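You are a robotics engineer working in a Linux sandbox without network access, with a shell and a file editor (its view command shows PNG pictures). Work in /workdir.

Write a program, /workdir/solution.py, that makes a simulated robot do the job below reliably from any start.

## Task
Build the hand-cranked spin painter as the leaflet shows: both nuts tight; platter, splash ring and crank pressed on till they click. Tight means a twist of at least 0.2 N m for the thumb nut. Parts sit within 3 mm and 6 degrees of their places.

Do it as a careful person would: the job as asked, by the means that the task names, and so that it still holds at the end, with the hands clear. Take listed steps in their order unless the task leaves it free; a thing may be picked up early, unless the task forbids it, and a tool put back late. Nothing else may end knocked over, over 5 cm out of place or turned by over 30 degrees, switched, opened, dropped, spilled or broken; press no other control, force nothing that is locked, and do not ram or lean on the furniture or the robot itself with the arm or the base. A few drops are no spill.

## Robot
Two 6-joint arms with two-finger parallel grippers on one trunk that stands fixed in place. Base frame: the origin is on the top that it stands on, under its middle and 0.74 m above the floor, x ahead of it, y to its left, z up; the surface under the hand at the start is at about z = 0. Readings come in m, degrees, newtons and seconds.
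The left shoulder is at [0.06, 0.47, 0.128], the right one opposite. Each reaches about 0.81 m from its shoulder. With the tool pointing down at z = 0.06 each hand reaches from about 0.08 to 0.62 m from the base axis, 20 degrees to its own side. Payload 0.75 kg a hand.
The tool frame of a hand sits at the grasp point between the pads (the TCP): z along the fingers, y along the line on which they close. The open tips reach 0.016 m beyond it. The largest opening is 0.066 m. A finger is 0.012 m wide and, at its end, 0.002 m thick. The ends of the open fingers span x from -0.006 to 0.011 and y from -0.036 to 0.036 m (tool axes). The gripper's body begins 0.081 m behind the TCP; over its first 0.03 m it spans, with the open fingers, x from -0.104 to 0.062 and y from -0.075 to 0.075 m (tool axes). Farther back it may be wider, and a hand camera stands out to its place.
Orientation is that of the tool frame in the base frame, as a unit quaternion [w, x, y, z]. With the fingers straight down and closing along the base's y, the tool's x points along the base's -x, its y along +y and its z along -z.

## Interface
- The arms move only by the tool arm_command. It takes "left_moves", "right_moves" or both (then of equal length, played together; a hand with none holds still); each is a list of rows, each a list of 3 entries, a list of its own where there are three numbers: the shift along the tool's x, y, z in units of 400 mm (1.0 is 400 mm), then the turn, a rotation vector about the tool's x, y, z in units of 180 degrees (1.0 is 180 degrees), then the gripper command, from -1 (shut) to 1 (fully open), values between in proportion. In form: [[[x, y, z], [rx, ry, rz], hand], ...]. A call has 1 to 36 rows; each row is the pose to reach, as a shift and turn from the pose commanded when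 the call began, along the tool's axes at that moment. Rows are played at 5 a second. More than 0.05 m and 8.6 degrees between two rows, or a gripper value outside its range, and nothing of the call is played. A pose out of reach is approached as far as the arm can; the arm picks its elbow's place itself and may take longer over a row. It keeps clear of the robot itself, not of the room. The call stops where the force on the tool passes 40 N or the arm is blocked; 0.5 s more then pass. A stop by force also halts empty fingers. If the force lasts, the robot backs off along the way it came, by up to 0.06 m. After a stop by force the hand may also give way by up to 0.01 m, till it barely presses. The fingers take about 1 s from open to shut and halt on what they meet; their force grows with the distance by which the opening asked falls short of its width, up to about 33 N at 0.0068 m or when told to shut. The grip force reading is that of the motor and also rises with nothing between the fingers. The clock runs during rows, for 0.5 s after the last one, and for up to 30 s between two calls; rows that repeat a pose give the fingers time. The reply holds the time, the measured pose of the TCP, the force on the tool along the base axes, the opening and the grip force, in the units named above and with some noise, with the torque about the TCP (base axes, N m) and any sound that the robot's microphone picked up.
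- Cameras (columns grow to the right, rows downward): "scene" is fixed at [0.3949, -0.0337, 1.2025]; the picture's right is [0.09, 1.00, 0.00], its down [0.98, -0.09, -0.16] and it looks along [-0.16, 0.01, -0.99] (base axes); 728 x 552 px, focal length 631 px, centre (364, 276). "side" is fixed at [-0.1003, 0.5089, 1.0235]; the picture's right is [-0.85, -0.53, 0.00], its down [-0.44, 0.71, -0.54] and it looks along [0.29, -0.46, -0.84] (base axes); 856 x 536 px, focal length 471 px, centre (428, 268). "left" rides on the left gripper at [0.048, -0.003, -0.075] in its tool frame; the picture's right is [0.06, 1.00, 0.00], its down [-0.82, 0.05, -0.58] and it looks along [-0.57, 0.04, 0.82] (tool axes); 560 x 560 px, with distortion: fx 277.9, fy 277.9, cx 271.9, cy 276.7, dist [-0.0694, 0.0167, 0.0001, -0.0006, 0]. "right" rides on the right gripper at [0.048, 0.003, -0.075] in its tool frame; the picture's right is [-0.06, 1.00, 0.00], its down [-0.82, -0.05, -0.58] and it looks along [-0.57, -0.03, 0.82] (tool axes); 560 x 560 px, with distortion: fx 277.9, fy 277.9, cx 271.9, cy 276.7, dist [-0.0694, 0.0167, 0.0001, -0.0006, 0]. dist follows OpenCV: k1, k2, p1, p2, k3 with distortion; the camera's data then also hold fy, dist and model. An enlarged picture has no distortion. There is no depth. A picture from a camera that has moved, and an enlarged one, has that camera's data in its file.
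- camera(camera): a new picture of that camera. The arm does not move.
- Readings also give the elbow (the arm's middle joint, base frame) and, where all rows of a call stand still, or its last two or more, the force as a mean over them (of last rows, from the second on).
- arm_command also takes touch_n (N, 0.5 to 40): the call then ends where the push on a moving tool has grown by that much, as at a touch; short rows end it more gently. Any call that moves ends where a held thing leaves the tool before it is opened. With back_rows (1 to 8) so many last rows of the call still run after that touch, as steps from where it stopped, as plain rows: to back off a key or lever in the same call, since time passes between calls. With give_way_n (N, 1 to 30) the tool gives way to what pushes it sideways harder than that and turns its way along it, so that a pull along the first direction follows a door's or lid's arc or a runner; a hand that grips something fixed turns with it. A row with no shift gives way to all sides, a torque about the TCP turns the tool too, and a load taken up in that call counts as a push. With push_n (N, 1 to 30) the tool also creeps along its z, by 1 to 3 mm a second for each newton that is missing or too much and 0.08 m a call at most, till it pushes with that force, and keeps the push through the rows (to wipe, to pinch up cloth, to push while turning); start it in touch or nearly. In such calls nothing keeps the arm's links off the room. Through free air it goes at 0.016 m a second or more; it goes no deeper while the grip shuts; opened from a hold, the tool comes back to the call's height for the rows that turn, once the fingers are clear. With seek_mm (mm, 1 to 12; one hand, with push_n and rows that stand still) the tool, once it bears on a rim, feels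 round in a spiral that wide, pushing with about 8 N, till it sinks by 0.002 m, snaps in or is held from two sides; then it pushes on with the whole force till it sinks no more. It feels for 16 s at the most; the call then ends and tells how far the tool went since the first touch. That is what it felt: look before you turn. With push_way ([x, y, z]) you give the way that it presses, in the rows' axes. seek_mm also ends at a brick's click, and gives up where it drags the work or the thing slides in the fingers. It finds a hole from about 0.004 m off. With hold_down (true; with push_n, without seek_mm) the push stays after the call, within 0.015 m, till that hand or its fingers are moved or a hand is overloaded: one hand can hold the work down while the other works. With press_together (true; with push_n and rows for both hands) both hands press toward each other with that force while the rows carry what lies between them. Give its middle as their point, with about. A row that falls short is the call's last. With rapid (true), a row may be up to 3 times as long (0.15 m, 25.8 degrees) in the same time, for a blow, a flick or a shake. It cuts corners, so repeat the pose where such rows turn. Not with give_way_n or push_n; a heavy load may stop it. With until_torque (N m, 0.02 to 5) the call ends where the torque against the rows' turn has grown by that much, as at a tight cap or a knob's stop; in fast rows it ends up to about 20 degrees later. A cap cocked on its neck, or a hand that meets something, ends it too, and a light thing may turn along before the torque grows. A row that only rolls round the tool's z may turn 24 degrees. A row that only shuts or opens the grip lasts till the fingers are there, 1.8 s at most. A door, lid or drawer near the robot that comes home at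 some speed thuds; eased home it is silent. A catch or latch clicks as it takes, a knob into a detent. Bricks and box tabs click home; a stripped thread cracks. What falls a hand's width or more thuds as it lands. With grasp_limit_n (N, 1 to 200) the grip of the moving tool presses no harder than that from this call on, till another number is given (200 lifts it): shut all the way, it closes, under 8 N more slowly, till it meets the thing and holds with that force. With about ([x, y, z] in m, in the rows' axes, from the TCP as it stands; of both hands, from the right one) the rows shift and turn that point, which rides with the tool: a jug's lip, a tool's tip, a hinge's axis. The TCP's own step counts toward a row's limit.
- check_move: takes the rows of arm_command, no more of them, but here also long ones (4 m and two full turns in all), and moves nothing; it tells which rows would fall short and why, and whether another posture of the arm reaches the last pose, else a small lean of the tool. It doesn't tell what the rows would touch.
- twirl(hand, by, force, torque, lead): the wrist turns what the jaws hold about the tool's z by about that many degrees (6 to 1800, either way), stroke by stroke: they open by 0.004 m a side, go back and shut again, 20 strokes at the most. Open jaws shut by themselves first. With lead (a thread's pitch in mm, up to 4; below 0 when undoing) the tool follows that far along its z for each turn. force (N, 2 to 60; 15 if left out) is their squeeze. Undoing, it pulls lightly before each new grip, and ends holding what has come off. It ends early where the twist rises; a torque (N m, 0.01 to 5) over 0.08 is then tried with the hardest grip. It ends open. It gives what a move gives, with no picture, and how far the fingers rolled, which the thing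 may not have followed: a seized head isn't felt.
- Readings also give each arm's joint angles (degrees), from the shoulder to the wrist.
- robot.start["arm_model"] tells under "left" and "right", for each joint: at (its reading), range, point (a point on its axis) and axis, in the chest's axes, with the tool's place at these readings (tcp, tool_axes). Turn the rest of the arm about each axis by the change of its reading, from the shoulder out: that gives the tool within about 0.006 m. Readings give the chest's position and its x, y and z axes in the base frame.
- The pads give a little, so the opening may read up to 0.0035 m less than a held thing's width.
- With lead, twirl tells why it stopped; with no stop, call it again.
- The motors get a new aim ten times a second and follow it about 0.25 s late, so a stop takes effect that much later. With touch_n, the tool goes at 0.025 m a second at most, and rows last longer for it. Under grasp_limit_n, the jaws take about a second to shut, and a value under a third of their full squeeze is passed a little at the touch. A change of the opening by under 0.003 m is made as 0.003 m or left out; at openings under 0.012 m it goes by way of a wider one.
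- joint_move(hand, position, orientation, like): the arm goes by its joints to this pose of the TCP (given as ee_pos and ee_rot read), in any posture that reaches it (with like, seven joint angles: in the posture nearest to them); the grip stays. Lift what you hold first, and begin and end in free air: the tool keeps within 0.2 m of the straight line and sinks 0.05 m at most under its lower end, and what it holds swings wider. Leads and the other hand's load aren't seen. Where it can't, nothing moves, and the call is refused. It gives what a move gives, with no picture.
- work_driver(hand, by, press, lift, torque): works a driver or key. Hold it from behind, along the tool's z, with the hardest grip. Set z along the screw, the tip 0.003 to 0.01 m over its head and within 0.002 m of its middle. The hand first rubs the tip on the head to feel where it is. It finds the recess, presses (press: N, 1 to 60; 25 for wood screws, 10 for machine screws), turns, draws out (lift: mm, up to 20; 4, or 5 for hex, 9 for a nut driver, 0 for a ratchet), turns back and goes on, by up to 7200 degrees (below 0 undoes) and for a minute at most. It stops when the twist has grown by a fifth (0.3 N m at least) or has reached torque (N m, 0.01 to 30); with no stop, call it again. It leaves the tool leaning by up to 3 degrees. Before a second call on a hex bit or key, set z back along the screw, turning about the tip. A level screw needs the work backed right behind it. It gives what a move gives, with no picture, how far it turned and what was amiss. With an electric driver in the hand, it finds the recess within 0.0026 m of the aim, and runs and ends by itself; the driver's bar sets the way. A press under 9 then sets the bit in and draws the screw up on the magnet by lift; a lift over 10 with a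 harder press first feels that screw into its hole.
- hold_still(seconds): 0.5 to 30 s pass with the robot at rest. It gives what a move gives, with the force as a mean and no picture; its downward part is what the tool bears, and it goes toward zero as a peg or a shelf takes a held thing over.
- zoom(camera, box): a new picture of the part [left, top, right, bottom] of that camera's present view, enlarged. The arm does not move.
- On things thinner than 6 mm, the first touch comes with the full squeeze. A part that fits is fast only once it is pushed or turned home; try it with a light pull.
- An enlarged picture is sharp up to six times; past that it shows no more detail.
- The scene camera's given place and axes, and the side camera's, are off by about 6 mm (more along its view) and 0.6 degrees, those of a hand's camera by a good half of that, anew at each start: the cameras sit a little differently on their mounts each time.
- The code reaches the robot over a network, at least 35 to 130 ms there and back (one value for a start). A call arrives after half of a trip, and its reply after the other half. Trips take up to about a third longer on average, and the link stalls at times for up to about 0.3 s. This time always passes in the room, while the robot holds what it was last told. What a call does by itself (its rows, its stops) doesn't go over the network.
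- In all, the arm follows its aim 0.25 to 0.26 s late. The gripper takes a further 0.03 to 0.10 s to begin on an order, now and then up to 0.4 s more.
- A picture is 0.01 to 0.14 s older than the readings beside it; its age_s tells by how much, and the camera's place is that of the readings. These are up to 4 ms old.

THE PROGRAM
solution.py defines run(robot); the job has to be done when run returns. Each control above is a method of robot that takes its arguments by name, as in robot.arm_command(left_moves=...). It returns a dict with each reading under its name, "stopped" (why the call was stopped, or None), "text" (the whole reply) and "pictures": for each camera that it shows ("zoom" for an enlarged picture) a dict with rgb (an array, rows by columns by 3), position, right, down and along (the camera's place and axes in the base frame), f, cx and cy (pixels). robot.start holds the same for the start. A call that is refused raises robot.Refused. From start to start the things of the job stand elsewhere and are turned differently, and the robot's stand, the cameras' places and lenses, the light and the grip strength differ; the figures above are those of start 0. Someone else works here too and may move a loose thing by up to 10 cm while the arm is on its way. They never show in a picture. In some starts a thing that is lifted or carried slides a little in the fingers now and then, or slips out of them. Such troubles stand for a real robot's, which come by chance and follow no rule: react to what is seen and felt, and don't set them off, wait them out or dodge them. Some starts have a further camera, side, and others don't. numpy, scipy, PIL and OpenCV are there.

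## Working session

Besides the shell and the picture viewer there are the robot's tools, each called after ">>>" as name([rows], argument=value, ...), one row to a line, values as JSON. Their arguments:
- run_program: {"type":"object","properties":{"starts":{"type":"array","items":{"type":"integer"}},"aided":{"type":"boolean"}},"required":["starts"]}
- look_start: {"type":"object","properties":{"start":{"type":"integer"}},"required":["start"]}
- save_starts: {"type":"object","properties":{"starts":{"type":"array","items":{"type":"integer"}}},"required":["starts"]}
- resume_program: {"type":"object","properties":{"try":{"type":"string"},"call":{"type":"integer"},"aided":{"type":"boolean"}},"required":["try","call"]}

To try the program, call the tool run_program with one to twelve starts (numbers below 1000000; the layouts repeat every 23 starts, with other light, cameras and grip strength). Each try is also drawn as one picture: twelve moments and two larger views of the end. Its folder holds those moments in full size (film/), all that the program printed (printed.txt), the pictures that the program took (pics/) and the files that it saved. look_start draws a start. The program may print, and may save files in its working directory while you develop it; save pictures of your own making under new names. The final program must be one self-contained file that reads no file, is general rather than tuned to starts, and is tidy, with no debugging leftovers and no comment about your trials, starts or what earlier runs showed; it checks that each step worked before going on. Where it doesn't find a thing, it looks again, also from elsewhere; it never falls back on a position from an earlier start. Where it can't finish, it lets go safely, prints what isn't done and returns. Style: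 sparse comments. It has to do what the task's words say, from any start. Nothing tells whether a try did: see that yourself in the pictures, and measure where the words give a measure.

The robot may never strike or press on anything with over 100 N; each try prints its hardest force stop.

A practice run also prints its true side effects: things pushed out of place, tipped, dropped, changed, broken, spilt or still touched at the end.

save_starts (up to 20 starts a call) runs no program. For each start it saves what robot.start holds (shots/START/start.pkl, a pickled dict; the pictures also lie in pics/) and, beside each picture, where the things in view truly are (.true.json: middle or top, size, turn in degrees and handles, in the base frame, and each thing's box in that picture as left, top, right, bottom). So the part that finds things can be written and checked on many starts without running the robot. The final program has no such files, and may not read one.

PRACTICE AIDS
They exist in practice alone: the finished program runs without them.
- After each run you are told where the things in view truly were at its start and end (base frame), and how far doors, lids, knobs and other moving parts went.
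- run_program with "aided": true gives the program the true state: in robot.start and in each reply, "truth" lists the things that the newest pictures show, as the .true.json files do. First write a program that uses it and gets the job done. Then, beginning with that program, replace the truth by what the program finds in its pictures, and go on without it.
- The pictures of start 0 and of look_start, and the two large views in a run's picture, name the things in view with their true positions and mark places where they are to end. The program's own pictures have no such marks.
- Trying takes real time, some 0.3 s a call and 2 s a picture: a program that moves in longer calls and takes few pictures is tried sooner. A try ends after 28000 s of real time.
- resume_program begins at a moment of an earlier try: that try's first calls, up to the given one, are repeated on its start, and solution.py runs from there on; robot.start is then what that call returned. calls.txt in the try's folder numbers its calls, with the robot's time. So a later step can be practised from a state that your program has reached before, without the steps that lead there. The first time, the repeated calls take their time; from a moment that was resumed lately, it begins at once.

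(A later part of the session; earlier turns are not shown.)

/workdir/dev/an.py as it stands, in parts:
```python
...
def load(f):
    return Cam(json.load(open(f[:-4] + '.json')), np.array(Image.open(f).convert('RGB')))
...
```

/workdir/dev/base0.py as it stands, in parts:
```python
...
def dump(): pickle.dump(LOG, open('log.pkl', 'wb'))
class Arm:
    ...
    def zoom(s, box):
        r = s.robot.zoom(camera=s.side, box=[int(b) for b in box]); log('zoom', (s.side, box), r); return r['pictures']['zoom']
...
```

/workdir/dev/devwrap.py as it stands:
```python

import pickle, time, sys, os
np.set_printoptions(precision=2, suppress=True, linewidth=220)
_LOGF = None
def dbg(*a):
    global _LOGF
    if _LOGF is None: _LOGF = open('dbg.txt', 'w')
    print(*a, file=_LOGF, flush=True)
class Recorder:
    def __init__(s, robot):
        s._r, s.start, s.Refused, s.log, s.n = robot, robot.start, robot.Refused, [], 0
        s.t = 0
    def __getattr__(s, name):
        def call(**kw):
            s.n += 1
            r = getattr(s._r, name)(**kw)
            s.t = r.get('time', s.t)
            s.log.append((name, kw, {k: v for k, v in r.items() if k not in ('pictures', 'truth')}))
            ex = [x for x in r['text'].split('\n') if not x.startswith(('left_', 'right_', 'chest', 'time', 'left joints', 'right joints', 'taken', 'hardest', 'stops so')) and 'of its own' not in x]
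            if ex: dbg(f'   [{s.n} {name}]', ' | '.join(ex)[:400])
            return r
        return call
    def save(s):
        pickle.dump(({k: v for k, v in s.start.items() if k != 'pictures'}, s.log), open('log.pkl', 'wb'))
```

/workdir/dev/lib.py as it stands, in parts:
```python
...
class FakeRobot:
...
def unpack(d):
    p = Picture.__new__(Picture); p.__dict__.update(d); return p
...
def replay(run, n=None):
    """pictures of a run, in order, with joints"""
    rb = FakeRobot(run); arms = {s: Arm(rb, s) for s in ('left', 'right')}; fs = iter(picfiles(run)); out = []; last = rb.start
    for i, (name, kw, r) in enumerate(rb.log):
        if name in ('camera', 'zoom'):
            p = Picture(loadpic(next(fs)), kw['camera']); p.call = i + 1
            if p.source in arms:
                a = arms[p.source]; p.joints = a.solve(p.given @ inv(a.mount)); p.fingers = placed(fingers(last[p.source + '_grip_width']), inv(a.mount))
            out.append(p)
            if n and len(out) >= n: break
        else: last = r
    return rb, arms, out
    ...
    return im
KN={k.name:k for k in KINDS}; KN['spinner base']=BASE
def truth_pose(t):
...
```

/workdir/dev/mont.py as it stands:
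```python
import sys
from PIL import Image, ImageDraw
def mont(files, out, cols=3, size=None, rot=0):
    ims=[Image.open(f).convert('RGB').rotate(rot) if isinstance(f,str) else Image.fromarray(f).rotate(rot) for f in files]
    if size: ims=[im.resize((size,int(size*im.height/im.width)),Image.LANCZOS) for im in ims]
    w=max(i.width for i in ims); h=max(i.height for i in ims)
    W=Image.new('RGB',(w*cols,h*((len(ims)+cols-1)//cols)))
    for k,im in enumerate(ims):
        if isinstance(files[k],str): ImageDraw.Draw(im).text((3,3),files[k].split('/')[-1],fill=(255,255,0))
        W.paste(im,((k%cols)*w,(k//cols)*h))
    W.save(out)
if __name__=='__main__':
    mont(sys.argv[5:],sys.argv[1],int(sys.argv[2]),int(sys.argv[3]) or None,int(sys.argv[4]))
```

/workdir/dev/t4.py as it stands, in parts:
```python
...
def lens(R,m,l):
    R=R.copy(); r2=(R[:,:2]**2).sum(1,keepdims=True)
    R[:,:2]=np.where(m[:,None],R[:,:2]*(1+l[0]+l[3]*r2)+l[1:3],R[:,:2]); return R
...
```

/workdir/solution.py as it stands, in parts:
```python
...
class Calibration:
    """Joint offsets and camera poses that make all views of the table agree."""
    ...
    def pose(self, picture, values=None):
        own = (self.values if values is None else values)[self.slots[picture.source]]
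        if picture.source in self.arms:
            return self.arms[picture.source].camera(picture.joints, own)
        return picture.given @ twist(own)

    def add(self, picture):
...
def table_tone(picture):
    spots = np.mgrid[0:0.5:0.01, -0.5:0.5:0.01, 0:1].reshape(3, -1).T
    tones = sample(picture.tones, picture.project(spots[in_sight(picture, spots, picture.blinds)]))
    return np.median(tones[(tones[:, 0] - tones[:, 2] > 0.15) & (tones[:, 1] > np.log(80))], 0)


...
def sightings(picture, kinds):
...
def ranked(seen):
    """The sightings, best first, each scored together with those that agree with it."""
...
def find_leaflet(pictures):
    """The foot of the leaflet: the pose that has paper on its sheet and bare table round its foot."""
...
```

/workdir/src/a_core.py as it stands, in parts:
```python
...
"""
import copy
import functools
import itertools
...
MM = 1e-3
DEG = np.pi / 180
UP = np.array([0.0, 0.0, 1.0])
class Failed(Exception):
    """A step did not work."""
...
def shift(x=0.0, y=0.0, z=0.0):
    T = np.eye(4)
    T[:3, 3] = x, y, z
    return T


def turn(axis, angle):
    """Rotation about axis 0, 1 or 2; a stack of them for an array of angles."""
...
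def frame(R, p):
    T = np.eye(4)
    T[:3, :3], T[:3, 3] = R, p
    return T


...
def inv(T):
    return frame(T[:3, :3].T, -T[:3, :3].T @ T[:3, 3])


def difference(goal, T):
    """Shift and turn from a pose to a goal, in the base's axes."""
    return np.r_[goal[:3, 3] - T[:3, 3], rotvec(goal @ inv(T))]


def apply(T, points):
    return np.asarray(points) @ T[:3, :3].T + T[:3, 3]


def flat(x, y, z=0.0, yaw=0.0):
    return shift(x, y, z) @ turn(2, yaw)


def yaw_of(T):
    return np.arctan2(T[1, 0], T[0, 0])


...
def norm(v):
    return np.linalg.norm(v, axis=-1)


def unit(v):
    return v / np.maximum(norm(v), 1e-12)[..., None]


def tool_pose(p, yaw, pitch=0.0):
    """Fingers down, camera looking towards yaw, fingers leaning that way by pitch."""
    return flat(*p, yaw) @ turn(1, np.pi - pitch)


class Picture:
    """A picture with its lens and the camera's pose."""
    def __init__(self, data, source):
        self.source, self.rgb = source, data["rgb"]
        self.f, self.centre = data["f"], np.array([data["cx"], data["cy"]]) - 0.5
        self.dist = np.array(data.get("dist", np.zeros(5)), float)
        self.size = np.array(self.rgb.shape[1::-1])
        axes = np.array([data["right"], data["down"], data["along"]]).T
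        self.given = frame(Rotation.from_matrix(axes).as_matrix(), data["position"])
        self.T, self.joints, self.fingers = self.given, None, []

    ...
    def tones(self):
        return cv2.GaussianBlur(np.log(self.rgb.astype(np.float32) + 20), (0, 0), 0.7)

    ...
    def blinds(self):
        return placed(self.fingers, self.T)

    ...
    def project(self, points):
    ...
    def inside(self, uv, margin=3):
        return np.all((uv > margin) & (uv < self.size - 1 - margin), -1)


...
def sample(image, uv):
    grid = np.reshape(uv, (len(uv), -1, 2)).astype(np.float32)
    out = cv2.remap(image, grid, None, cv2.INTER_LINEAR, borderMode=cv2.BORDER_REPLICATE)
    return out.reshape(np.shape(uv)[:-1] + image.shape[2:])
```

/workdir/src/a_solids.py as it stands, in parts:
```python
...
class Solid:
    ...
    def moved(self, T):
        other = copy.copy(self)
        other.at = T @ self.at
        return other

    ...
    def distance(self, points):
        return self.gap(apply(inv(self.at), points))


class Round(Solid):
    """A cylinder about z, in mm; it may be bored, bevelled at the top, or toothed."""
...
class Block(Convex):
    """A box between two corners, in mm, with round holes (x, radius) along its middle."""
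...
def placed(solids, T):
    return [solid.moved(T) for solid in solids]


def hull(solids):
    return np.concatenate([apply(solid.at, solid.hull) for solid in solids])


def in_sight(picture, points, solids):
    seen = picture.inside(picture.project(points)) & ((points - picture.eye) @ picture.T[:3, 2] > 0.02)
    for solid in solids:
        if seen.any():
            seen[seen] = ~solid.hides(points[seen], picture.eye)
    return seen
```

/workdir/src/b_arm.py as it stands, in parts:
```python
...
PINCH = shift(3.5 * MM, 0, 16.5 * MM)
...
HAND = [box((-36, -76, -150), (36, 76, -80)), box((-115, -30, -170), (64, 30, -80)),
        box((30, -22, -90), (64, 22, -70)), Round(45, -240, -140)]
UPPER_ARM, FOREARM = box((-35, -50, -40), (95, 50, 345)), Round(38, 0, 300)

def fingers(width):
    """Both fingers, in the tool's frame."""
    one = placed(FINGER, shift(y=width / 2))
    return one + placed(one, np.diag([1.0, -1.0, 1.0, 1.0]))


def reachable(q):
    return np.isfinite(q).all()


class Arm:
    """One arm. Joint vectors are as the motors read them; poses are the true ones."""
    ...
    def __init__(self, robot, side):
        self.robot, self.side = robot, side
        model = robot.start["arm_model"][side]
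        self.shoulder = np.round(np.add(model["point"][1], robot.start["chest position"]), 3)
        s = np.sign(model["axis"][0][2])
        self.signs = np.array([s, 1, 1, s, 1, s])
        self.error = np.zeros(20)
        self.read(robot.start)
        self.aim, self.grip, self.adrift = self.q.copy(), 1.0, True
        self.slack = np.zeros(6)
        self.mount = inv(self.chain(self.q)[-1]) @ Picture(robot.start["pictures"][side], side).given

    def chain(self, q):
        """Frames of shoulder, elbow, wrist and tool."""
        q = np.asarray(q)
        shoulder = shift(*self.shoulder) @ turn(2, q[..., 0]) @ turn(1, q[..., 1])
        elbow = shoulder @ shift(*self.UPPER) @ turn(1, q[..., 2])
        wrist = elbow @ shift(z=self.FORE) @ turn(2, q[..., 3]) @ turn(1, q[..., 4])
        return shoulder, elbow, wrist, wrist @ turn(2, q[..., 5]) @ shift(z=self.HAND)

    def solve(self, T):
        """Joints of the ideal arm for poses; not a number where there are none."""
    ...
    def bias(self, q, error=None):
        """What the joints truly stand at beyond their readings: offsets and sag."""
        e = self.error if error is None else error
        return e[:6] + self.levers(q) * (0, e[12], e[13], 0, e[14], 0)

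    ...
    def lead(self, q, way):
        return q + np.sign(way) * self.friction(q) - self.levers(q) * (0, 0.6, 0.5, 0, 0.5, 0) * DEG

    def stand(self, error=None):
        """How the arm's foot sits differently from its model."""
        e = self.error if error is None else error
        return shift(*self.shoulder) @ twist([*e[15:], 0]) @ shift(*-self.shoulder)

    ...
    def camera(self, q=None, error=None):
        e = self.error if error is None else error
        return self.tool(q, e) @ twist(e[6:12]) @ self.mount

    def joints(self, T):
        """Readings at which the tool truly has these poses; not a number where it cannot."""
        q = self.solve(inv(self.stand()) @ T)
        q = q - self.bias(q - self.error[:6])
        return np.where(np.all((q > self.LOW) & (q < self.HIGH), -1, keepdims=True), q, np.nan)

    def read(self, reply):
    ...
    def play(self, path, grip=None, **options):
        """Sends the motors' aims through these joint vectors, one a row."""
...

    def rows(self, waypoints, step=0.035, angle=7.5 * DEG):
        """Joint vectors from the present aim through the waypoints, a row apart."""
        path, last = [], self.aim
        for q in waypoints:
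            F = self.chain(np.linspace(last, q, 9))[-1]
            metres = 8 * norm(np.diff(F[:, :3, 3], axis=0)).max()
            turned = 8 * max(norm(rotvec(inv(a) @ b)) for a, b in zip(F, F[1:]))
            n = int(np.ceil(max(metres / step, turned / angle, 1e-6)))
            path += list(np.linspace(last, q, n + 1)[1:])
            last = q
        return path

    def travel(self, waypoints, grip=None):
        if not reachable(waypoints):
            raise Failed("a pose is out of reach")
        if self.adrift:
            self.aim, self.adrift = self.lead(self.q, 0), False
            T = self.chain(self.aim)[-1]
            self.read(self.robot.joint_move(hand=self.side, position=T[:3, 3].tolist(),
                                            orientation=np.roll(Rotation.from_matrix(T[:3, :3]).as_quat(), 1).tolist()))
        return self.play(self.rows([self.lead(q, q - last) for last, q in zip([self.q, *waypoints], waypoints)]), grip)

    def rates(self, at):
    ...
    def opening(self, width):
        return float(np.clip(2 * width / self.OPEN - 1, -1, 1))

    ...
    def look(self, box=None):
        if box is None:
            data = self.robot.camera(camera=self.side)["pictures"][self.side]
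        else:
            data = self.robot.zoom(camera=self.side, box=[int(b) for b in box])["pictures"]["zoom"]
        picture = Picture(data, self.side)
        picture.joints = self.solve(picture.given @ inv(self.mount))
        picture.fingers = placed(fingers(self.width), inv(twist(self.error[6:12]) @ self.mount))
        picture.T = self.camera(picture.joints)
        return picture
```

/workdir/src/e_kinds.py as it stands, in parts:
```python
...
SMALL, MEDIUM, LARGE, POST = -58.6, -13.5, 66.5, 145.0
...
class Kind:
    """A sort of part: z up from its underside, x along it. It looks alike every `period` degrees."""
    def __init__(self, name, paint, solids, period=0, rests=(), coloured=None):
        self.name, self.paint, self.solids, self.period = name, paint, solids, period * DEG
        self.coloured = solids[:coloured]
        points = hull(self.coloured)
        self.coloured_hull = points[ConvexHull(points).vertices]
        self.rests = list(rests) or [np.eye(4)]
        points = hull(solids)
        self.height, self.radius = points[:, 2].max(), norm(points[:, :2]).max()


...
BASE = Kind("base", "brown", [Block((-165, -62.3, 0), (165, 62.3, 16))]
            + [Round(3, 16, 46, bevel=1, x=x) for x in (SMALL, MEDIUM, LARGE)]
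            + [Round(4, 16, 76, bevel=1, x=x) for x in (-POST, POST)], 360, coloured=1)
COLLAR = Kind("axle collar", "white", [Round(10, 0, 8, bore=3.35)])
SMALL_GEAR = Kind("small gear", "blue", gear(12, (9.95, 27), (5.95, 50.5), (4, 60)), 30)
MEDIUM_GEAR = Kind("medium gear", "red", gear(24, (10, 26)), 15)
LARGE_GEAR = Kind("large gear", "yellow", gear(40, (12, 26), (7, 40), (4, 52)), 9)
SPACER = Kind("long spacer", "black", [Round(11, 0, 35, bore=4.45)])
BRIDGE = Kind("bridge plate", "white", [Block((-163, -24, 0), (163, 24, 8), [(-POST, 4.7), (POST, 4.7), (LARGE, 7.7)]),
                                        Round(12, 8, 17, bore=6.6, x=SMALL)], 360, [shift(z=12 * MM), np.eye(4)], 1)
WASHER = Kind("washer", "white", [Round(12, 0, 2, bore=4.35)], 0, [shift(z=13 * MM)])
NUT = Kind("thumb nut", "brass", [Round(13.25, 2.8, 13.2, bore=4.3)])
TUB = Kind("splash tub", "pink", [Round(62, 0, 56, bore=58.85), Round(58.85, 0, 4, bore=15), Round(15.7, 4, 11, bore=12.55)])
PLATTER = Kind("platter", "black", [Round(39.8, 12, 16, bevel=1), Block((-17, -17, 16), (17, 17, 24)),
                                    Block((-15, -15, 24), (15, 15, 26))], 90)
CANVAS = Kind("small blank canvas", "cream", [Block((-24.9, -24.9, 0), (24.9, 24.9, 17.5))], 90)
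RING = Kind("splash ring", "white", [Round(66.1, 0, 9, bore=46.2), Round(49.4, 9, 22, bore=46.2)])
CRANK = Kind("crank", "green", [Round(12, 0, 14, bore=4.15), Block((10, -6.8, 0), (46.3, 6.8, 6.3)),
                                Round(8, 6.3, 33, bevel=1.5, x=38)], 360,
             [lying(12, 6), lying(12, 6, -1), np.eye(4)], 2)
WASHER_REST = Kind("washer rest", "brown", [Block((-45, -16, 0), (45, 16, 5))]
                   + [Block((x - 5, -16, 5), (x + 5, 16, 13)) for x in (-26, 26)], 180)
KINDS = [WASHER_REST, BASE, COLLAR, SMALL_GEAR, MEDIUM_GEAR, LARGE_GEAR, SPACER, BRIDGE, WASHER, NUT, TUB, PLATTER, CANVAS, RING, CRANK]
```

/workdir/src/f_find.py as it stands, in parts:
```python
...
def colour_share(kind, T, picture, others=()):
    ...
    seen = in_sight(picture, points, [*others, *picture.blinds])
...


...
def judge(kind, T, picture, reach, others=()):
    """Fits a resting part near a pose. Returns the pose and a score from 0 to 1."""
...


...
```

View /workdir/v/a.png

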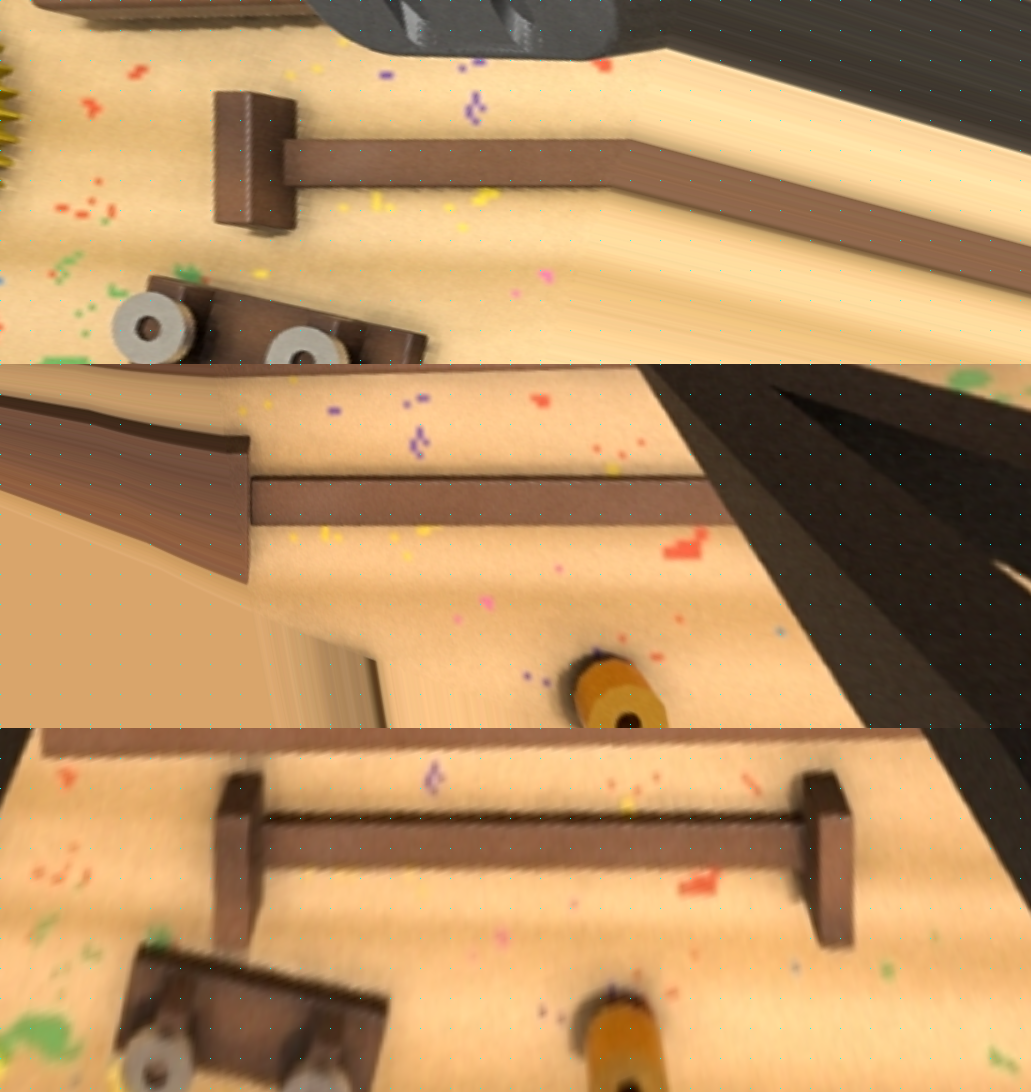

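```bash
cd /workdir; python3 - <<'E'
s=open('src/e_kinds.py').read()
a=s.index("KINDS = [")
s=s[:a]+'''BRIDGE_REST = Kind("bridge rest", "brown", [Block((-94, -8, 0), (94, 8, 4))]
                   + [Block((x - 6, -22, 0), (x + 6, 22, 12)) for x in (-100, 100)], 180)
LEAFLET = placed([Block((0, -210, 0), (0.5, 210, 305))], turn(1, 30 * DEG))


class Grip:
    """Where the fingertips pinch a part (mm), and the part's width there."""

    def __init__(self, width, z, x=0.0, y=0.0, yaws=(0, 180), force=20):
        self.width, self.place, self.yaws, self.force = width * MM, np.array([x, y, z]) * MM, yaws, force

    def tools(self):
        """Poses of the tool in the part's frame."""
        return [tool_pose(self.place + 5 * MM * abs(np.sin(pitch)) * UP, yaw * DEG, pitch) @ inv(PINCH)
                for yaw in self.yaws for pitch in np.arange(-60, 61, 10) * DEG]


GRIPS = {
    COLLAR: [Grip(20, 1.8, yaws=[0])],
    SMALL_GEAR: [Grip(19.9, 15, yaws=[0, 15])],
    MEDIUM_GEAR: [Grip(20, 14, yaws=[0], force=30)],
    LARGE_GEAR: [Grip(24, 14, yaws=[0], force=30)],
    SPACER: [Grip(22, 20, yaws=[0])],
    BRIDGE: [Grip(48, 1.5, force=200)],
    WASHER: [Grip(24, -2.5, yaws=[0], force=12)],
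    NUT: [Grip(26, 4.5, x=-3, yaws=[0])],
    TUB: [Grip(31.4, 5.5, yaws=[0], force=200)],
    PLATTER: [Grip(34, 17.5, yaws=[0], force=200)],
    CANVAS: [Grip(49.8, 5, yaws=[0], force=12)],
    RING: [Grip(3.2, 11, y=47.8, force=200)],
    CRANK: [Grip(24, 5, force=200), Grip(16, 22, x=38, yaws=[90, -90], force=200)],
}


class Seat:
    """A part's place on the base (mm): where it ends, and at what height it first meets its host."""

    def __init__(self, kind, x, z, mouth, host=BASE):
        self.kind, self.host, self.at, self.depth = kind, host, shift(x * MM, 0, z * MM), (mouth - z) * MM


SEATS = [*(Seat(COLLAR, x, 16, 46) for x in (SMALL, MEDIUM, LARGE)),
         Seat(SMALL_GEAR, SMALL, 24, 46), Seat(MEDIUM_GEAR, MEDIUM, 24, 46), Seat(LARGE_GEAR, LARGE, 24, 46),
         *(Seat(SPACER, x, 16, 76) for x in (-POST, POST)),
         Seat(BRIDGE, 0, 51, 84),
         *(Seat(WASHER, x, 59, 76) for x in (-POST, POST)),
         *(Seat(NUT, x, 61, 76) for x in (-POST, POST)),
         Seat(TUB, SMALL, 59, 68, BRIDGE), Seat(PLATTER, SMALL, 74.5, 84, SMALL_GEAR),
         Seat(CANVAS, SMALL, 90.5, 100.5, PLATTER), Seat(RING, SMALL, 109, 115, TUB),
         Seat(CRANK, LARGE, 64, 76, LARGE_GEAR)]
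KIT = collections.Counter([BASE, WASHER_REST, *(seat.kind for seat in SEATS)])
'''
# Grip needs PINCH which is defined in the arms' section
open('src/e_kinds.py','w').write(s)
s=open('src/a_core.py').read()
s=s.replace("import copy\n","import collections\nimport copy\n")
s=s.replace("self.T, self.joints, self.fingers = self.given, None, []","self.T, self.joints, self.table, self.masks = self.given, None, None, []")
s=s.replace('''        return placed(self.fingers, self.T)''','''        """The robot's own pieces that stand in the view."""
        return placed(self.masks, self.T)''')
open('src/a_core.py','w').write(s)
s=open('src/b_arm.py').read()
s=s.replace("picture.fingers = placed(","picture.masks = placed(")
open('src/b_arm.py','w').write(s)
s=open('dev/lib.py').read()
s=s.replace("p.fingers =","p.masks =").replace("KN={k.name:k for k in KINDS}","KINDS=[*KIT,BRIDGE_REST]\nKN={k.name:k for k in KINDS}")
open('dev/lib.py','w').write(s)
E
cat > src/g_room.py <<'E'


# ---------------------------------------------------------------- room and routes

class Part:
    def __init__(self, kind, T, score=1.0):
        self.kind, self.T, self.score, self.fitted = kind, T, score, False

    @property
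    def solids(self):
        return placed(self.kind.solids, self.T)

    @property
    def footprint(self):
        return footprint(apply(self.T, self.kind.hull))


def footprint(points):
    return cv2.convexHull((points[:, :2] / MM).astype(np.float32))


def overlap(a, b):
    return cv2.intersectConvexConvex(a, b)[0] / min(cv2.contourArea(a), cv2.contourArea(b))


class Room:
    """What stands on the table, and ways for an arm to get past it."""

    SHEET = np.mgrid[0:1, -0.21:0.211:0.015, 0:0.31:0.015].reshape(3, -1).T
    TENT = np.r_[apply(turn(1, 30 * DEG), SHEET), apply(shift(0.305) @ turn(1, -30 * DEG), SHEET)]
    CRUISE = 0.085

    def __init__(self, arms):
        self.parts, self.leaflet = [], None
        feet = [shift(*arm.shoulder[:2]) for arm in arms]
        self.feet = [[Round(50, 0, 70)], *([Round(118, 0, 15).moved(T)] for T in feet)]
        self.body = hull([*sum(self.feet, []), Round(25, 70, 300), *(Round(70, 15, 110).moved(T) for T in feet)])

    def solids(self, *skip):
        return [solid for part in self.parts if part not in skip for solid in part.solids]

    def taken(self):
        """Footprints of the robot and the leaflet."""
        return [footprint(hull(foot)) for foot in self.feet] + [footprint(apply(self.leaflet, self.TENT))]

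    def obstacles(self, *skip):
        """Points, each with the distance to keep from it."""
        groups = [(self.body, 5 * MM)] + [(apply(part.T, part.kind.hull), 0) for part in self.parts if part not in skip]
        if self.leaflet is not None:
            groups.append((apply(self.leaflet, self.TENT), 14 * MM))
        return np.concatenate([np.c_[points, np.full(len(points), pad)] for points, pad in groups])

    def clearance(self, arm, q, width, obstacles, load=()):
        """The least room, up to 3 cm, round arm, hand and load; the table is not counted."""
        shoulder, elbow, _, tool = arm.stand() @ np.array(arm.chain(q + arm.bias(q)))
        hand = placed([*HAND, *fingers(width), *load], tool)
        near = obstacles[norm(obstacles[:, :3] - tool[:3, 3]) < 0.26]
        high = obstacles[obstacles[:, 2] > 0.15]
        gaps = [(solid.distance(near[:, :3]) - near[:, 3]).min(initial=0.03) for solid in hand]
        gaps.append((FOREARM.moved(elbow).distance(high[:, :3]) - high[:, 3]).min(initial=0.03))
        # Walls may stand close beyond the shoulder, the outermost part and the leaflet.
        side, corners = np.sign(arm.shoulder[1]), hull(hand[:len(HAND)])
        outermost = max([side * arm.shoulder[1] - 0.02] + [side * part.T[1, 3] for part in self.parts])
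        gaps.append(outermost + 0.11 - (side * corners[:, 1]).max())
        gaps.append(0.11 - (side * (apply(shoulder, UPPER_ARM.hull) - arm.shoulder)[:, 1]).max()
                    if q[1] < 0 else 0.03)
        if self.leaflet is not None:
            gaps.append(self.leaflet[0, 3] + 0.25 - corners[:, 0].max())
        return min(*gaps, corners[:, 2].min() - 0.01)

    @staticmethod
    def via(arm, q, height, radius):
        """Joints for the tool raised to a height and, as asked or as needed, drawn in towards the shoulder."""
        T = arm.tool(q)
        T[2, 3] = max(T[2, 3], height)
        out = (T[:3, 3] - arm.shoulder) * (1, 1, 0)
        pulls = (norm(out) - radius if radius else 0) + np.arange(0, 0.3, 0.01)
        options = arm.joints(np.array([shift(*-pull * unit(out)) for pull in pulls]) @ T)
        return options[np.isfinite(options[:, 0]).argmax()]

    def route(self, arm, goal, width, load=(), skip=()):
        """Waypoints from where the arm is to some joints."""
        obstacles, ends = self.obstacles(*skip), np.array([arm.q, goal])
        tools = arm.tool(ends)
        tips = tools[:, :3, 3]
        at_ends = np.array([self.clearance(arm, q, width, obstacles, load) for q in ends])
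        hang = max(T[2, 3] - hull(placed([*fingers(width), *load], T))[:, 2].min() for T in tools)
        heights = self.CRUISE + hang + np.array([0, 0.035, 0.07, 0.11, 0.16])
        options = [[goal]] if norm(tips[0, :2] - tips[1, :2]) < 0.05 else []
        for radius, height in itertools.product((None, 0.45, 0.33), heights):
            options.append([self.via(arm, q, height, r) for q, r in zip(ends[[0, 0, 1, 1]], (None, radius, radius, None))] + [goal])
        best = (-4 * MM, None)
        for waypoints in filter(reachable, options):
            spare = np.inf
            for q in arm.rows(waypoints, arm.q, 0.02):
                away = norm(arm.tool(q)[:3, 3] - tips)
                wanted = min(18 * MM, *(at_ends - 2 * MM + 0.15 * away))
                spare = min(spare, self.clearance(arm, q, width, obstacles, load) - wanted)
                if spare <= best[0]:
                    break
            if spare > best[0]:
                best = spare, waypoints
            if spare >= 0:
                break
        if best[1] is None:
            raise Failed("there is no clear way for the arm")
        return best[1]


Stance = collections.namedtuple("Stance", "cost tool hover")
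Plan = collections.namedtuple("Plan", "cost arm grip pick place")
HOVER, JAW_ROOM = 0.022, 0.012


def stances(arm, kind, T, G, rise, lean):
    """The ways to have the tool at G on a part at T, cheapest first, with the joints that hover over each."""
    period = kind.period or 15 * DEG
    tools = T @ turn(2, np.arange(0, 2 * np.pi - 1e-3, period)) @ G
    q, hover = arm.joints(tools), arm.joints(shift(z=rise) @ tools)
    leans = np.arccos(np.clip(-tools[:, 2, 2], -1, 1))
    costs = (leans / (15 * DEG)) ** 2 + ((35 - hover[:, 2] / DEG).clip(0) / 10) ** 2 + (q[:, 5] / (130 * DEG)) ** 4
    usable = np.isfinite(costs) & (leans < lean) & (abs(tools[:, 2, 1]) < 0.13)
    return sorted((Stance(*s) for s in zip(costs[usable], tools[usable], hover[usable])), key=lambda s: s.cost)


def best_stance(room, arm, options, width, obstacles, bound):
    best = Stance(bound, None, None)
    for stance in options:
        if stance.cost >= best.cost:
            break
        gap = min(room.clearance(arm, q, width, obstacles) for q in (arm.joints(stance.tool), stance.hover))
        cost = stance.cost + (max(0.0, 10 * MM - gap) / (5 * MM)) ** 2
        if gap > 1.5 * MM and cost < best.cost and hull(placed(fingers(width)[::2], stance.tool))[:, 2].min() > -2.5 * MM:
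            best = stance._replace(cost=cost)
    return best if best.tool is not None else None


def plan_carry(room, arms, part, start, goal, depth=0.0, lean=np.inf, grips=None, bound=40.0, barred=()):
    """The cheapest arm, grip and stances for carrying a part from one pose to another, or None."""
    kind, obstacles, choices, best = part.kind, room.obstacles(part), [], None
    for arm, grip in itertools.product(arms, grips or GRIPS[kind]):
        for G in grip.tools():
            picks = [s for s in stances(arm, kind, start, G, pick_rise(kind, start, G), 62 * DEG)
                     if not any(norm(difference(s.tool, T) * (10, 10, 10, 1, 1, 1)) < 0.3 for T in barred)]
            places = stances(arm, kind, goal, G, depth + HOVER, lean) if picks else None
            if places:
                choices.append((picks[0].cost + places[0].cost, arm, grip, picks, places))
    for least, arm, grip, picks, places in sorted(choices, key=lambda choice: choice[0]):
        if least >= bound:
            break
        width = min(grip.width + JAW_ROOM, Arm.OPEN)
        pick = best_stance(room, arm, picks, width, obstacles, bound - places[0].cost)
        place = pick and best_stance(room, arm, places, width, obstacles, bound - pick.cost)
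        if place:
            bound = pick.cost + place.cost
            best = Plan(bound, arm, grip, pick, place)
    return best


def pick_rise(kind, T, G):
    """How far over its grip the hand waits and looks."""
    return HOVER + max(0.0, apply(T, kind.hull)[:, 2].max() - (T @ G @ PINCH)[2, 3])
E
python3 - <<'E'
s=open('/workdir/src/b_arm.py').read()
s=s.replace('''    def rows(self, waypoints, step=0.035, angle=7.5 * DEG):
        """Joint vectors from the present aim through the waypoints, a row apart."""
        path, last = [], self.aim
''','''    def rows(self, waypoints, last, step=0.035, angle=7.5 * DEG):
        """Joint vectors from `last` through the waypoints, a row apart."""
        path = []
''')
s=s.replace('''        return self.play(self.rows([self.lead(q, q - last) for last, q in zip([self.q, *waypoints], waypoints)]), grip)
''','''        aims, way = [], np.zeros(6)
        for last, q in zip([self.q, *waypoints], waypoints):
            way = np.where(abs(q - last) > 0.05 * DEG, q - last, way)
            aims.append(self.lead(q, way))
        return self.play(self.rows(aims, self.aim), grip)
''')
open('/workdir/src/b_arm.py','w').write(s)
s=open('/workdir/src/e_kinds.py').read()
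s=s.replace('''        points = hull(solids)
        self.height, self.radius = points[:, 2].max(), norm(points[:, :2]).max()
''','''        self.hull = hull(solids)
        self.height, self.radius = self.hull[:, 2].max(), norm(self.hull[:, :2]).max()
''')
open('/workdir/src/e_kinds.py','w').write(s)
E
cd dev; python3 -c "
from lib import *
for k in KINDS: print(k.name,len(k.hull),end='; ')
rb=FakeRobot('../runs/015_start1'); a=Arm(rb,'right')
for q1,q2 in ((27,-32),(101,-22),(22,-39),(47,-20),(52,-30),(56,-20),(47,-18),(66,-18),(20,-19)):
    print(q1,q2,apply(a.chain(np.array([q1,q2,100,0,70,0])*DEG)[0],UPPER_ARM.hull)[:,1].min().round(3))
"
```

```text
base 432; washer rest 178; axle collar 30; small gear 147; medium gear 141; large gear 213; long spacer 68; bridge plate 192; washer 36; thumb nut 40; splash tub 432; platter 208; small blank canvas 90; splash ring 240; crank 146; bridge rest 198; 27 -32 -0.611
101 -22 -0.638
22 -39 -0.608
47 -20 -0.614
52 -30 -0.661
56 -20 -0.623
47 -18 -0.606
66 -18 -0.618
20 -19 -0.567
```

```bash
cd /workdir; python3 - <<'E'
s=open('src/b_arm.py').read()
s=s.replace("UPPER_ARM, FOREARM = box((-35, -50, -40), (95, 50, 345)), Round(38, 0, 300)","UPPER_ARM, FOREARM = box((-15, -50, 0), (60, 50, 300)), Round(38, -40, 300)")
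open('src/b_arm.py','w').write(s)
s=open('src/g_room.py').read()
s=s.replace('''        gaps.append(0.11 - (side * (apply(shoulder, UPPER_ARM.hull) - arm.shoulder)[:, 1]).max()
                    if q[1] < 0 else 0.03)
''','''        gaps.append(max(0.112, outermost + 0.13 - side * arm.shoulder[1])
                    - (side * (apply(shoulder, UPPER_ARM.hull) - arm.shoulder)[:, 1]).max())
''')
open('src/g_room.py','w').write(s)
E
cat > src/h_survey.py <<'E'


# ---------------------------------------------------------------- surveying the table

class Survey:
    """Calibrates the arms and keeps track of where the parts are."""

    # Hand poses for the left arm: place, yaw, pitch and roll. The right arm mirrors them.
    HIGH_VIEWS = [(0.30, 0.30, 0.18, 30, 0, 0), (0.30, 0.28, 0.17, 120, -10, 0), (0.22, 0.12, 0.2, 40, -20, 0)]
    LOW_VIEWS = [(0.19, 0.17, 0.14, 150, 0, 15), (0.16, 0.07, 0.14, 60, 20, 0), (0.18, 0.0, 0.135, 0, -10, -12),
                 (0.28, 0.02, 0.14, 100, 0, 0), (0.32, 0.25, 0.14, -50, 5, 10)]

    def __init__(self, robot):
        self.robot = robot
        self.arms = {side: Arm(robot, side) for side in ("left", "right")}
        self.fixed = {camera: Picture(data, camera) for camera, data in robot.start["pictures"].items()
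                      if camera not in self.arms}
        self.calibration = Calibration(self.arms, self.fixed)
        self.room = Room(self.arms.values())
        self.tones, self.active = {}, None

    def go(self, arm, goal, width=None, load=(), skip=()):
        if self.active not in (None, arm):
            self.park()
        self.active = arm
        grip = None if width is None else arm.opening(width)
        reply = arm.travel(self.room.route(arm, goal, arm.width if load else max(arm.width, width or 0), load, skip), grip)
        if reply["stopped"] or norm(arm.tool()[:3, 3] - arm.tool(goal)[:3, 3]) > 0.025:
            raise Failed("the arm did not get where it was sent")

    @staticmethod
    def parked(arm):
        return arm.joints(tool_pose((0.36, 0.88 * arm.shoulder[1], 0.24), 0))

    def park(self):
        if self.active:
            self.go(self.active, self.parked(self.active), Arm.OPEN)
            self.active = None

    def fixed_view(self, camera, box=None):
        if box is None:
            data = self.robot.camera(camera=camera)["pictures"][camera]
        else:
            data = self.robot.zoom(camera=camera, box=[int(b) for b in box])["pictures"]["zoom"]
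        picture = Picture(data, camera)
        picture.T, picture.table = self.calibration.pose(picture), self.tones.get(camera)
        picture.masks = placed([solid for arm in self.arms.values() for solid in arm.solids()], inv(picture.T))
        return picture

    def overview(self):
        """Whole and enlarged views of the work area from the fixed cameras."""
        pictures = [self.fixed_view(camera) for camera in self.fixed]
        area = np.mgrid[-0.05:0.66:0.03, -0.62:0.56:0.03, 0:1].reshape(3, -1).T
        for whole in list(pictures):
            uv = whole.project(area)
            uv = uv[whole.inside(uv)]
            low, size = uv.min(0), np.ptp(uv, axis=0)
            count = 3 if whole.source == "scene" else 2
            for corner in itertools.product(np.linspace(0, 1 - 1.2 / count, count), repeat=2):
                tile = low + size * corner, low + size * np.add(corner, 1.2 / count)
                if np.all((uv > tile[0]) & (uv < tile[1]), 1).mean() > 0.04:
                    pictures.append(self.fixed_view(whole.source, np.concatenate(tile)))
        return pictures

    def hand_view(self, arm, target=None, radius=0.0):
        """A picture from the hand's camera, enlarged to this radius round a target."""
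        box = None
        if target is not None:
            whole = arm.lens
            whole.T = arm.camera()
            half = np.clip(whole.f * radius / norm(target - whole.eye), whole.size[0] / 12, whole.size[0] / 2)
            middle = np.clip(whole.project(target), half, whole.size - half)
            box = *(middle - half), *(middle + half)
        picture = arm.look(box)
        picture.table = self.tones.get(arm.side)
        return picture

    def tour(self, arm, views):
        side, pictures = np.sign(arm.shoulder[1]), []
        for x, y, z, yaw, pitch, roll in views:
            T = tool_pose((x, side * y, z), -side * yaw * DEG, pitch * DEG) @ turn(0, side * roll * DEG)
            q = arm.joints(T)
            if reachable(q) and self.room.clearance(arm, q, Arm.OPEN, self.room.obstacles()) > 0.02:
                with contextlib.suppress(Failed):
                    self.go(arm, q, Arm.OPEN)
                    arm.play([arm.aim])
                    pictures.append(self.hand_view(arm))
        return pictures

    def calibrate(self, pictures):
        for picture in pictures:
            self.calibration.add(picture)
        agreed = self.calibration.solve()
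        for picture in pictures:
            picture.T = self.calibration.pose(picture)
        return agreed

    def set_tones(self, pictures):
        for source in {picture.source for picture in pictures} - set(self.tones):
            self.tones[source] = np.median([table_tone(picture) for picture in pictures if picture.source == source
                                            and picture.f < 1.2 * min(p.f for p in pictures if p.source == source)], 0)
        for picture in pictures:
            picture.table = self.tones[picture.source]

    def prepare(self):
        for arm in self.arms.values():
            arm.travel([self.parked(arm)], 1.0)
        pictures = self.overview()
        self.set_tones(pictures)
        self.calibrate(pictures)
        self.room.leaflet = find_leaflet(pictures[:len(self.fixed)])
        for arm, views in itertools.product(self.arms.values(), (self.HIGH_VIEWS, self.LOW_VIEWS)):
            toured = self.tour(arm, views)
            agreed = self.calibrate(toured)
            pictures += toured
        self.park()
        if min(agreed.values()) < 4:
            raise Failed("the arms could not be calibrated")
        for picture in pictures:
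            picture.T = self.calibration.pose(picture)
        self.set_tones(pictures)
        self.take_stock(pictures, [*KIT, BRIDGE_REST])
        self.pictures = pictures

    def take_stock(self, pictures, kinds):
        """Adds the parts that these pictures show, the larger and surer ones first."""
        seen = ranked([sighting for picture in pictures for sighting in sightings(picture, kinds)])
        taken = self.room.taken()
        for kind, T, score in sorted(seen, key=lambda s: -s[2] * s[0].radius ** 0.2):
            part = Part(kind, T, score)
            outline = part.footprint
            if score < 0.42 or any(overlap(outline, other) > 0.6 for other in taken):
                continue
            under = [other.kind for other in self.room.parts if overlap(outline, other.footprint) > 0.3]
            if all({kind, other} in ({WASHER, WASHER_REST}, {BRIDGE, BRIDGE_REST}) for other in under):
                if kind is not WASHER or under:
                    self.room.parts.append(part)
E
python3 - <<'E'
s=open('/workdir/src/a_core.py').read()
s=s.replace("import copy\n","import contextlib\nimport copy\n")
open('/workdir/src/a_core.py','w').write(s)
s=open('/workdir/src/b_arm.py').read()
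s=s.replace('''        self.mount = inv(self.chain(self.q)[-1]) @ Picture(robot.start["pictures"][side], side).given
''','''        self.lens = Picture(robot.start["pictures"][side], side)
        self.mount = inv(self.chain(self.q)[-1]) @ self.lens.given
''')
open('/workdir/src/b_arm.py','w').write(s)
E
cat > dev/e12.py <<'E'
def run(robot):
    robot = Recorder(robot); t = time.time()
    s = Survey(robot)
    try:
        s.prepare()
    finally:
        dbg('time', time.time() - t, 'leaflet', s.room.leaflet[:3, 3], yaw_of(s.room.leaflet) / DEG, 'gap', np.median(np.abs(s.calibration.gaps(s.calibration.values))) * .5)
        for p in s.room.parts: dbg(p.kind.name, p.T[:3, 3] / MM, round(yaw_of(p.T) / DEG), round(p.score, 2))
        robot.save()
        for p in s.pictures: p.__dict__.pop('tones', None)
        pickle.dump([{k: v for k, v in p.__dict__.items() if k not in ('masks',)} for p in s.pictures], open('pics.pkl', 'wb'))
E
cat src/*.py dev/devwrap.py dev/e12.py > solution.py
```

```text
(no output)
```

>>> run_program(starts=[0])

```text
start 0: the program ran to its end; ended at 106 s after 69 calls; force stops 0; side effects: none; picture: runs/016_start0/film.png
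truly, at the start (base frame, m): spinner base middle [0.251, 0.03, 0.038], turned -91.0 degrees; axle collar middle [0.311, -0.302, 0.004], turned -151.0 degrees; axle collar middle [0.07, -0.038, 0.004], turned 64.0 degrees; axle collar middle [0.166, -0.306, 0.004], turned 166.0 degrees; large gear middle [0.402, -0.424, 0.026], turned -46.0 degrees; medium gear middle [0.0, -0.155, 0.013], turned 2.0 degrees; small gear middle [0.18, -0.247, 0.03], turned 178.0 degrees; bridge plate middle [0.36, 0.02, 0.02], turned -90.0 degrees; long spacer middle [0.109, -0.153, 0.018], turned 59.0 degrees; washer middle [0.425, -0.066, 0.014], turned -85.0 degrees; long spacer middle [0.285, -0.439, 0.018], turned 59.0 degrees; washer middle [0.43, -0.118, 0.014], turned -85.0 degrees; splash tub middle [0.283, 0.274, 0.028], turned -90.0 degrees; small blank canvas middle [0.057, 0.279, 0.009], turned -160.0 degrees; thumb nut middle [0.426, -0.181, 0.007], turned 162.0 degrees; thumb nut middle [0.438, 0.118, 0.007], turned 62.0 degrees
truly, at the end (base frame, m): spinner base middle [0.251, 0.03, 0.038], turned -91.0 degrees; axle collar middle [0.311, -0.302, 0.004], turned -151.0 degrees; axle collar middle [0.07, -0.038, 0.004], turned 64.0 degrees; axle collar middle [0.166, -0.306, 0.004], turned 166.0 degrees; large gear middle [0.402, -0.424, 0.026], turned -46.0 degrees; medium gear middle [0.0, -0.155, 0.013], turned 2.0 degrees; small gear middle [0.18, -0.247, 0.03], turned 178.0 degrees; bridge plate middle [0.36, 0.02, 0.02], turned -90.0 degrees; long spacer middle [0.109, -0.153, 0.018], turned 59.0 degrees; washer middle [0.425, -0.066, 0.014], turned -85.0 degrees; long spacer middle [0.285, -0.439, 0.018], turned 59.0 degrees; washer middle [0.43, -0.118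, 0.014], turned -85.0 degrees; splash tub middle [0.283, 0.274, 0.028], turned -90.0 degrees; small blank canvas middle [0.057, 0.279, 0.009], turned -160.0 degrees; thumb nut middle [0.426, -0.181, 0.007], turned 162.0 degrees; thumb nut middle [0.438, 0.118, 0.007], turned 62.0 degrees
```

```bash
cd /workdir; cat runs/016_start0/dbg.txt; du -sh runs/016_start0; df -h . | tail -1
```

```text
time 94.62263703346252 leaflet [ 0.48 -0.02  0.  ] 0.0 gap 0.14759802805680566
bridge plate [358.89  19.51  12.  ] -90 1.55
splash tub [281.48 273.27   0.  ] 0 1.53
base [249.68  28.51   0.  ] -91 1.22
small blank canvas [ 55.88 277.32   0.  ] 21 1.42
large gear [ 402.74 -424.83    0.  ] -1 1.3
splash ring [539.82 325.41   0.  ] 0 1.16
crank [ 370.42 -245.92   12.  ] 12 1.21
thumb nut [437.03 117.39   0.  ] 0 1.49
medium gear [  -0.4  -156.76    0.  ] 2 1.2
thumb nut [ 425.63 -181.87    0.  ] 0 1.38
long spacer [ 108.7 -154.1    0. ] 0 1.41
small gear [ 179.87 -248.44    0.  ] -2 1.17
axle collar [ 166.11 -307.31    0.  ] 0 1.29
axle collar [ 311.1  -302.69    0.  ] 0 1.28
axle collar [ 69.66 -39.93   0.  ] 0 1.22
long spacer [ 285.58 -439.55    0.  ] 0 1.11
washer rest [426.17 -92.83   0.  ] 95 0.76
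washer [ 429.78 -118.11   13.  ] 0 0.98
small blank canvas [268.15 494.6    0.  ] 53 0.63
56M	runs/016_start0
/dev/vda        252G  1.9G   80G   3% /
```

```bash
cd /workdir/dev; cat >> lib.py <<'E'
def loadpics(run):
    out=[]
    for d in pickle.load(open(run+'/pics.pkl','rb')):
        p=unpack(d); p.masks=getattr(p,'masks',[]); out.append(p)
    return out
def crop(p,at,r,size=200):
    uv=p.project(np.array(at)); h=p.f*r/norm(np.array(at)-p.eye); s=size/(2*h)
    return cv2.warpAffine(p.rgb,np.float32([[s,0,size/2-s*uv[0]],[0,s,size/2-s*uv[1]]]),(size,size),flags=cv2.INTER_CUBIC)
def label(im,t):
    im=im.copy(); cv2.putText(im,t,(2,12),0,0.42,(0,0,0),3); cv2.putText(im,t,(2,12),0,0.42,(255,255,0),1); return im
def show(run,kind,T,r=None):
    ims=[]
    for k,p in enumerate(loadpics(run)):
        if in_sight(p,T[None,:3,3].copy(),[])[0]:
            U,sc=judge(kind,T,p,0.008); pts=np.concatenate([apply(U@s.at,s.core) for s in kind.coloured])
            t=np.median(sample(p.tones,p.project(pts)),0)-p.table
            ims.append(label(crop(p,T[:3,3],r or kind.radius*1.8),'%d %.2f %.2f|%.1f %.2f %.2f'%(k,sc,colour_share(kind,U,p),t.mean(),t[0]-t[1],t[1]-t[2])))
    return ims
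E
python3 -c "
from lib import *
r='../runs/016_start0'
mont(show(r,PLATTER,flat(.268,.4946,0,53*DEG))+show(r,WASHER,flat(.425,-.066,.013)),'../v/a.png',7)"
```

```text
(no output)
```

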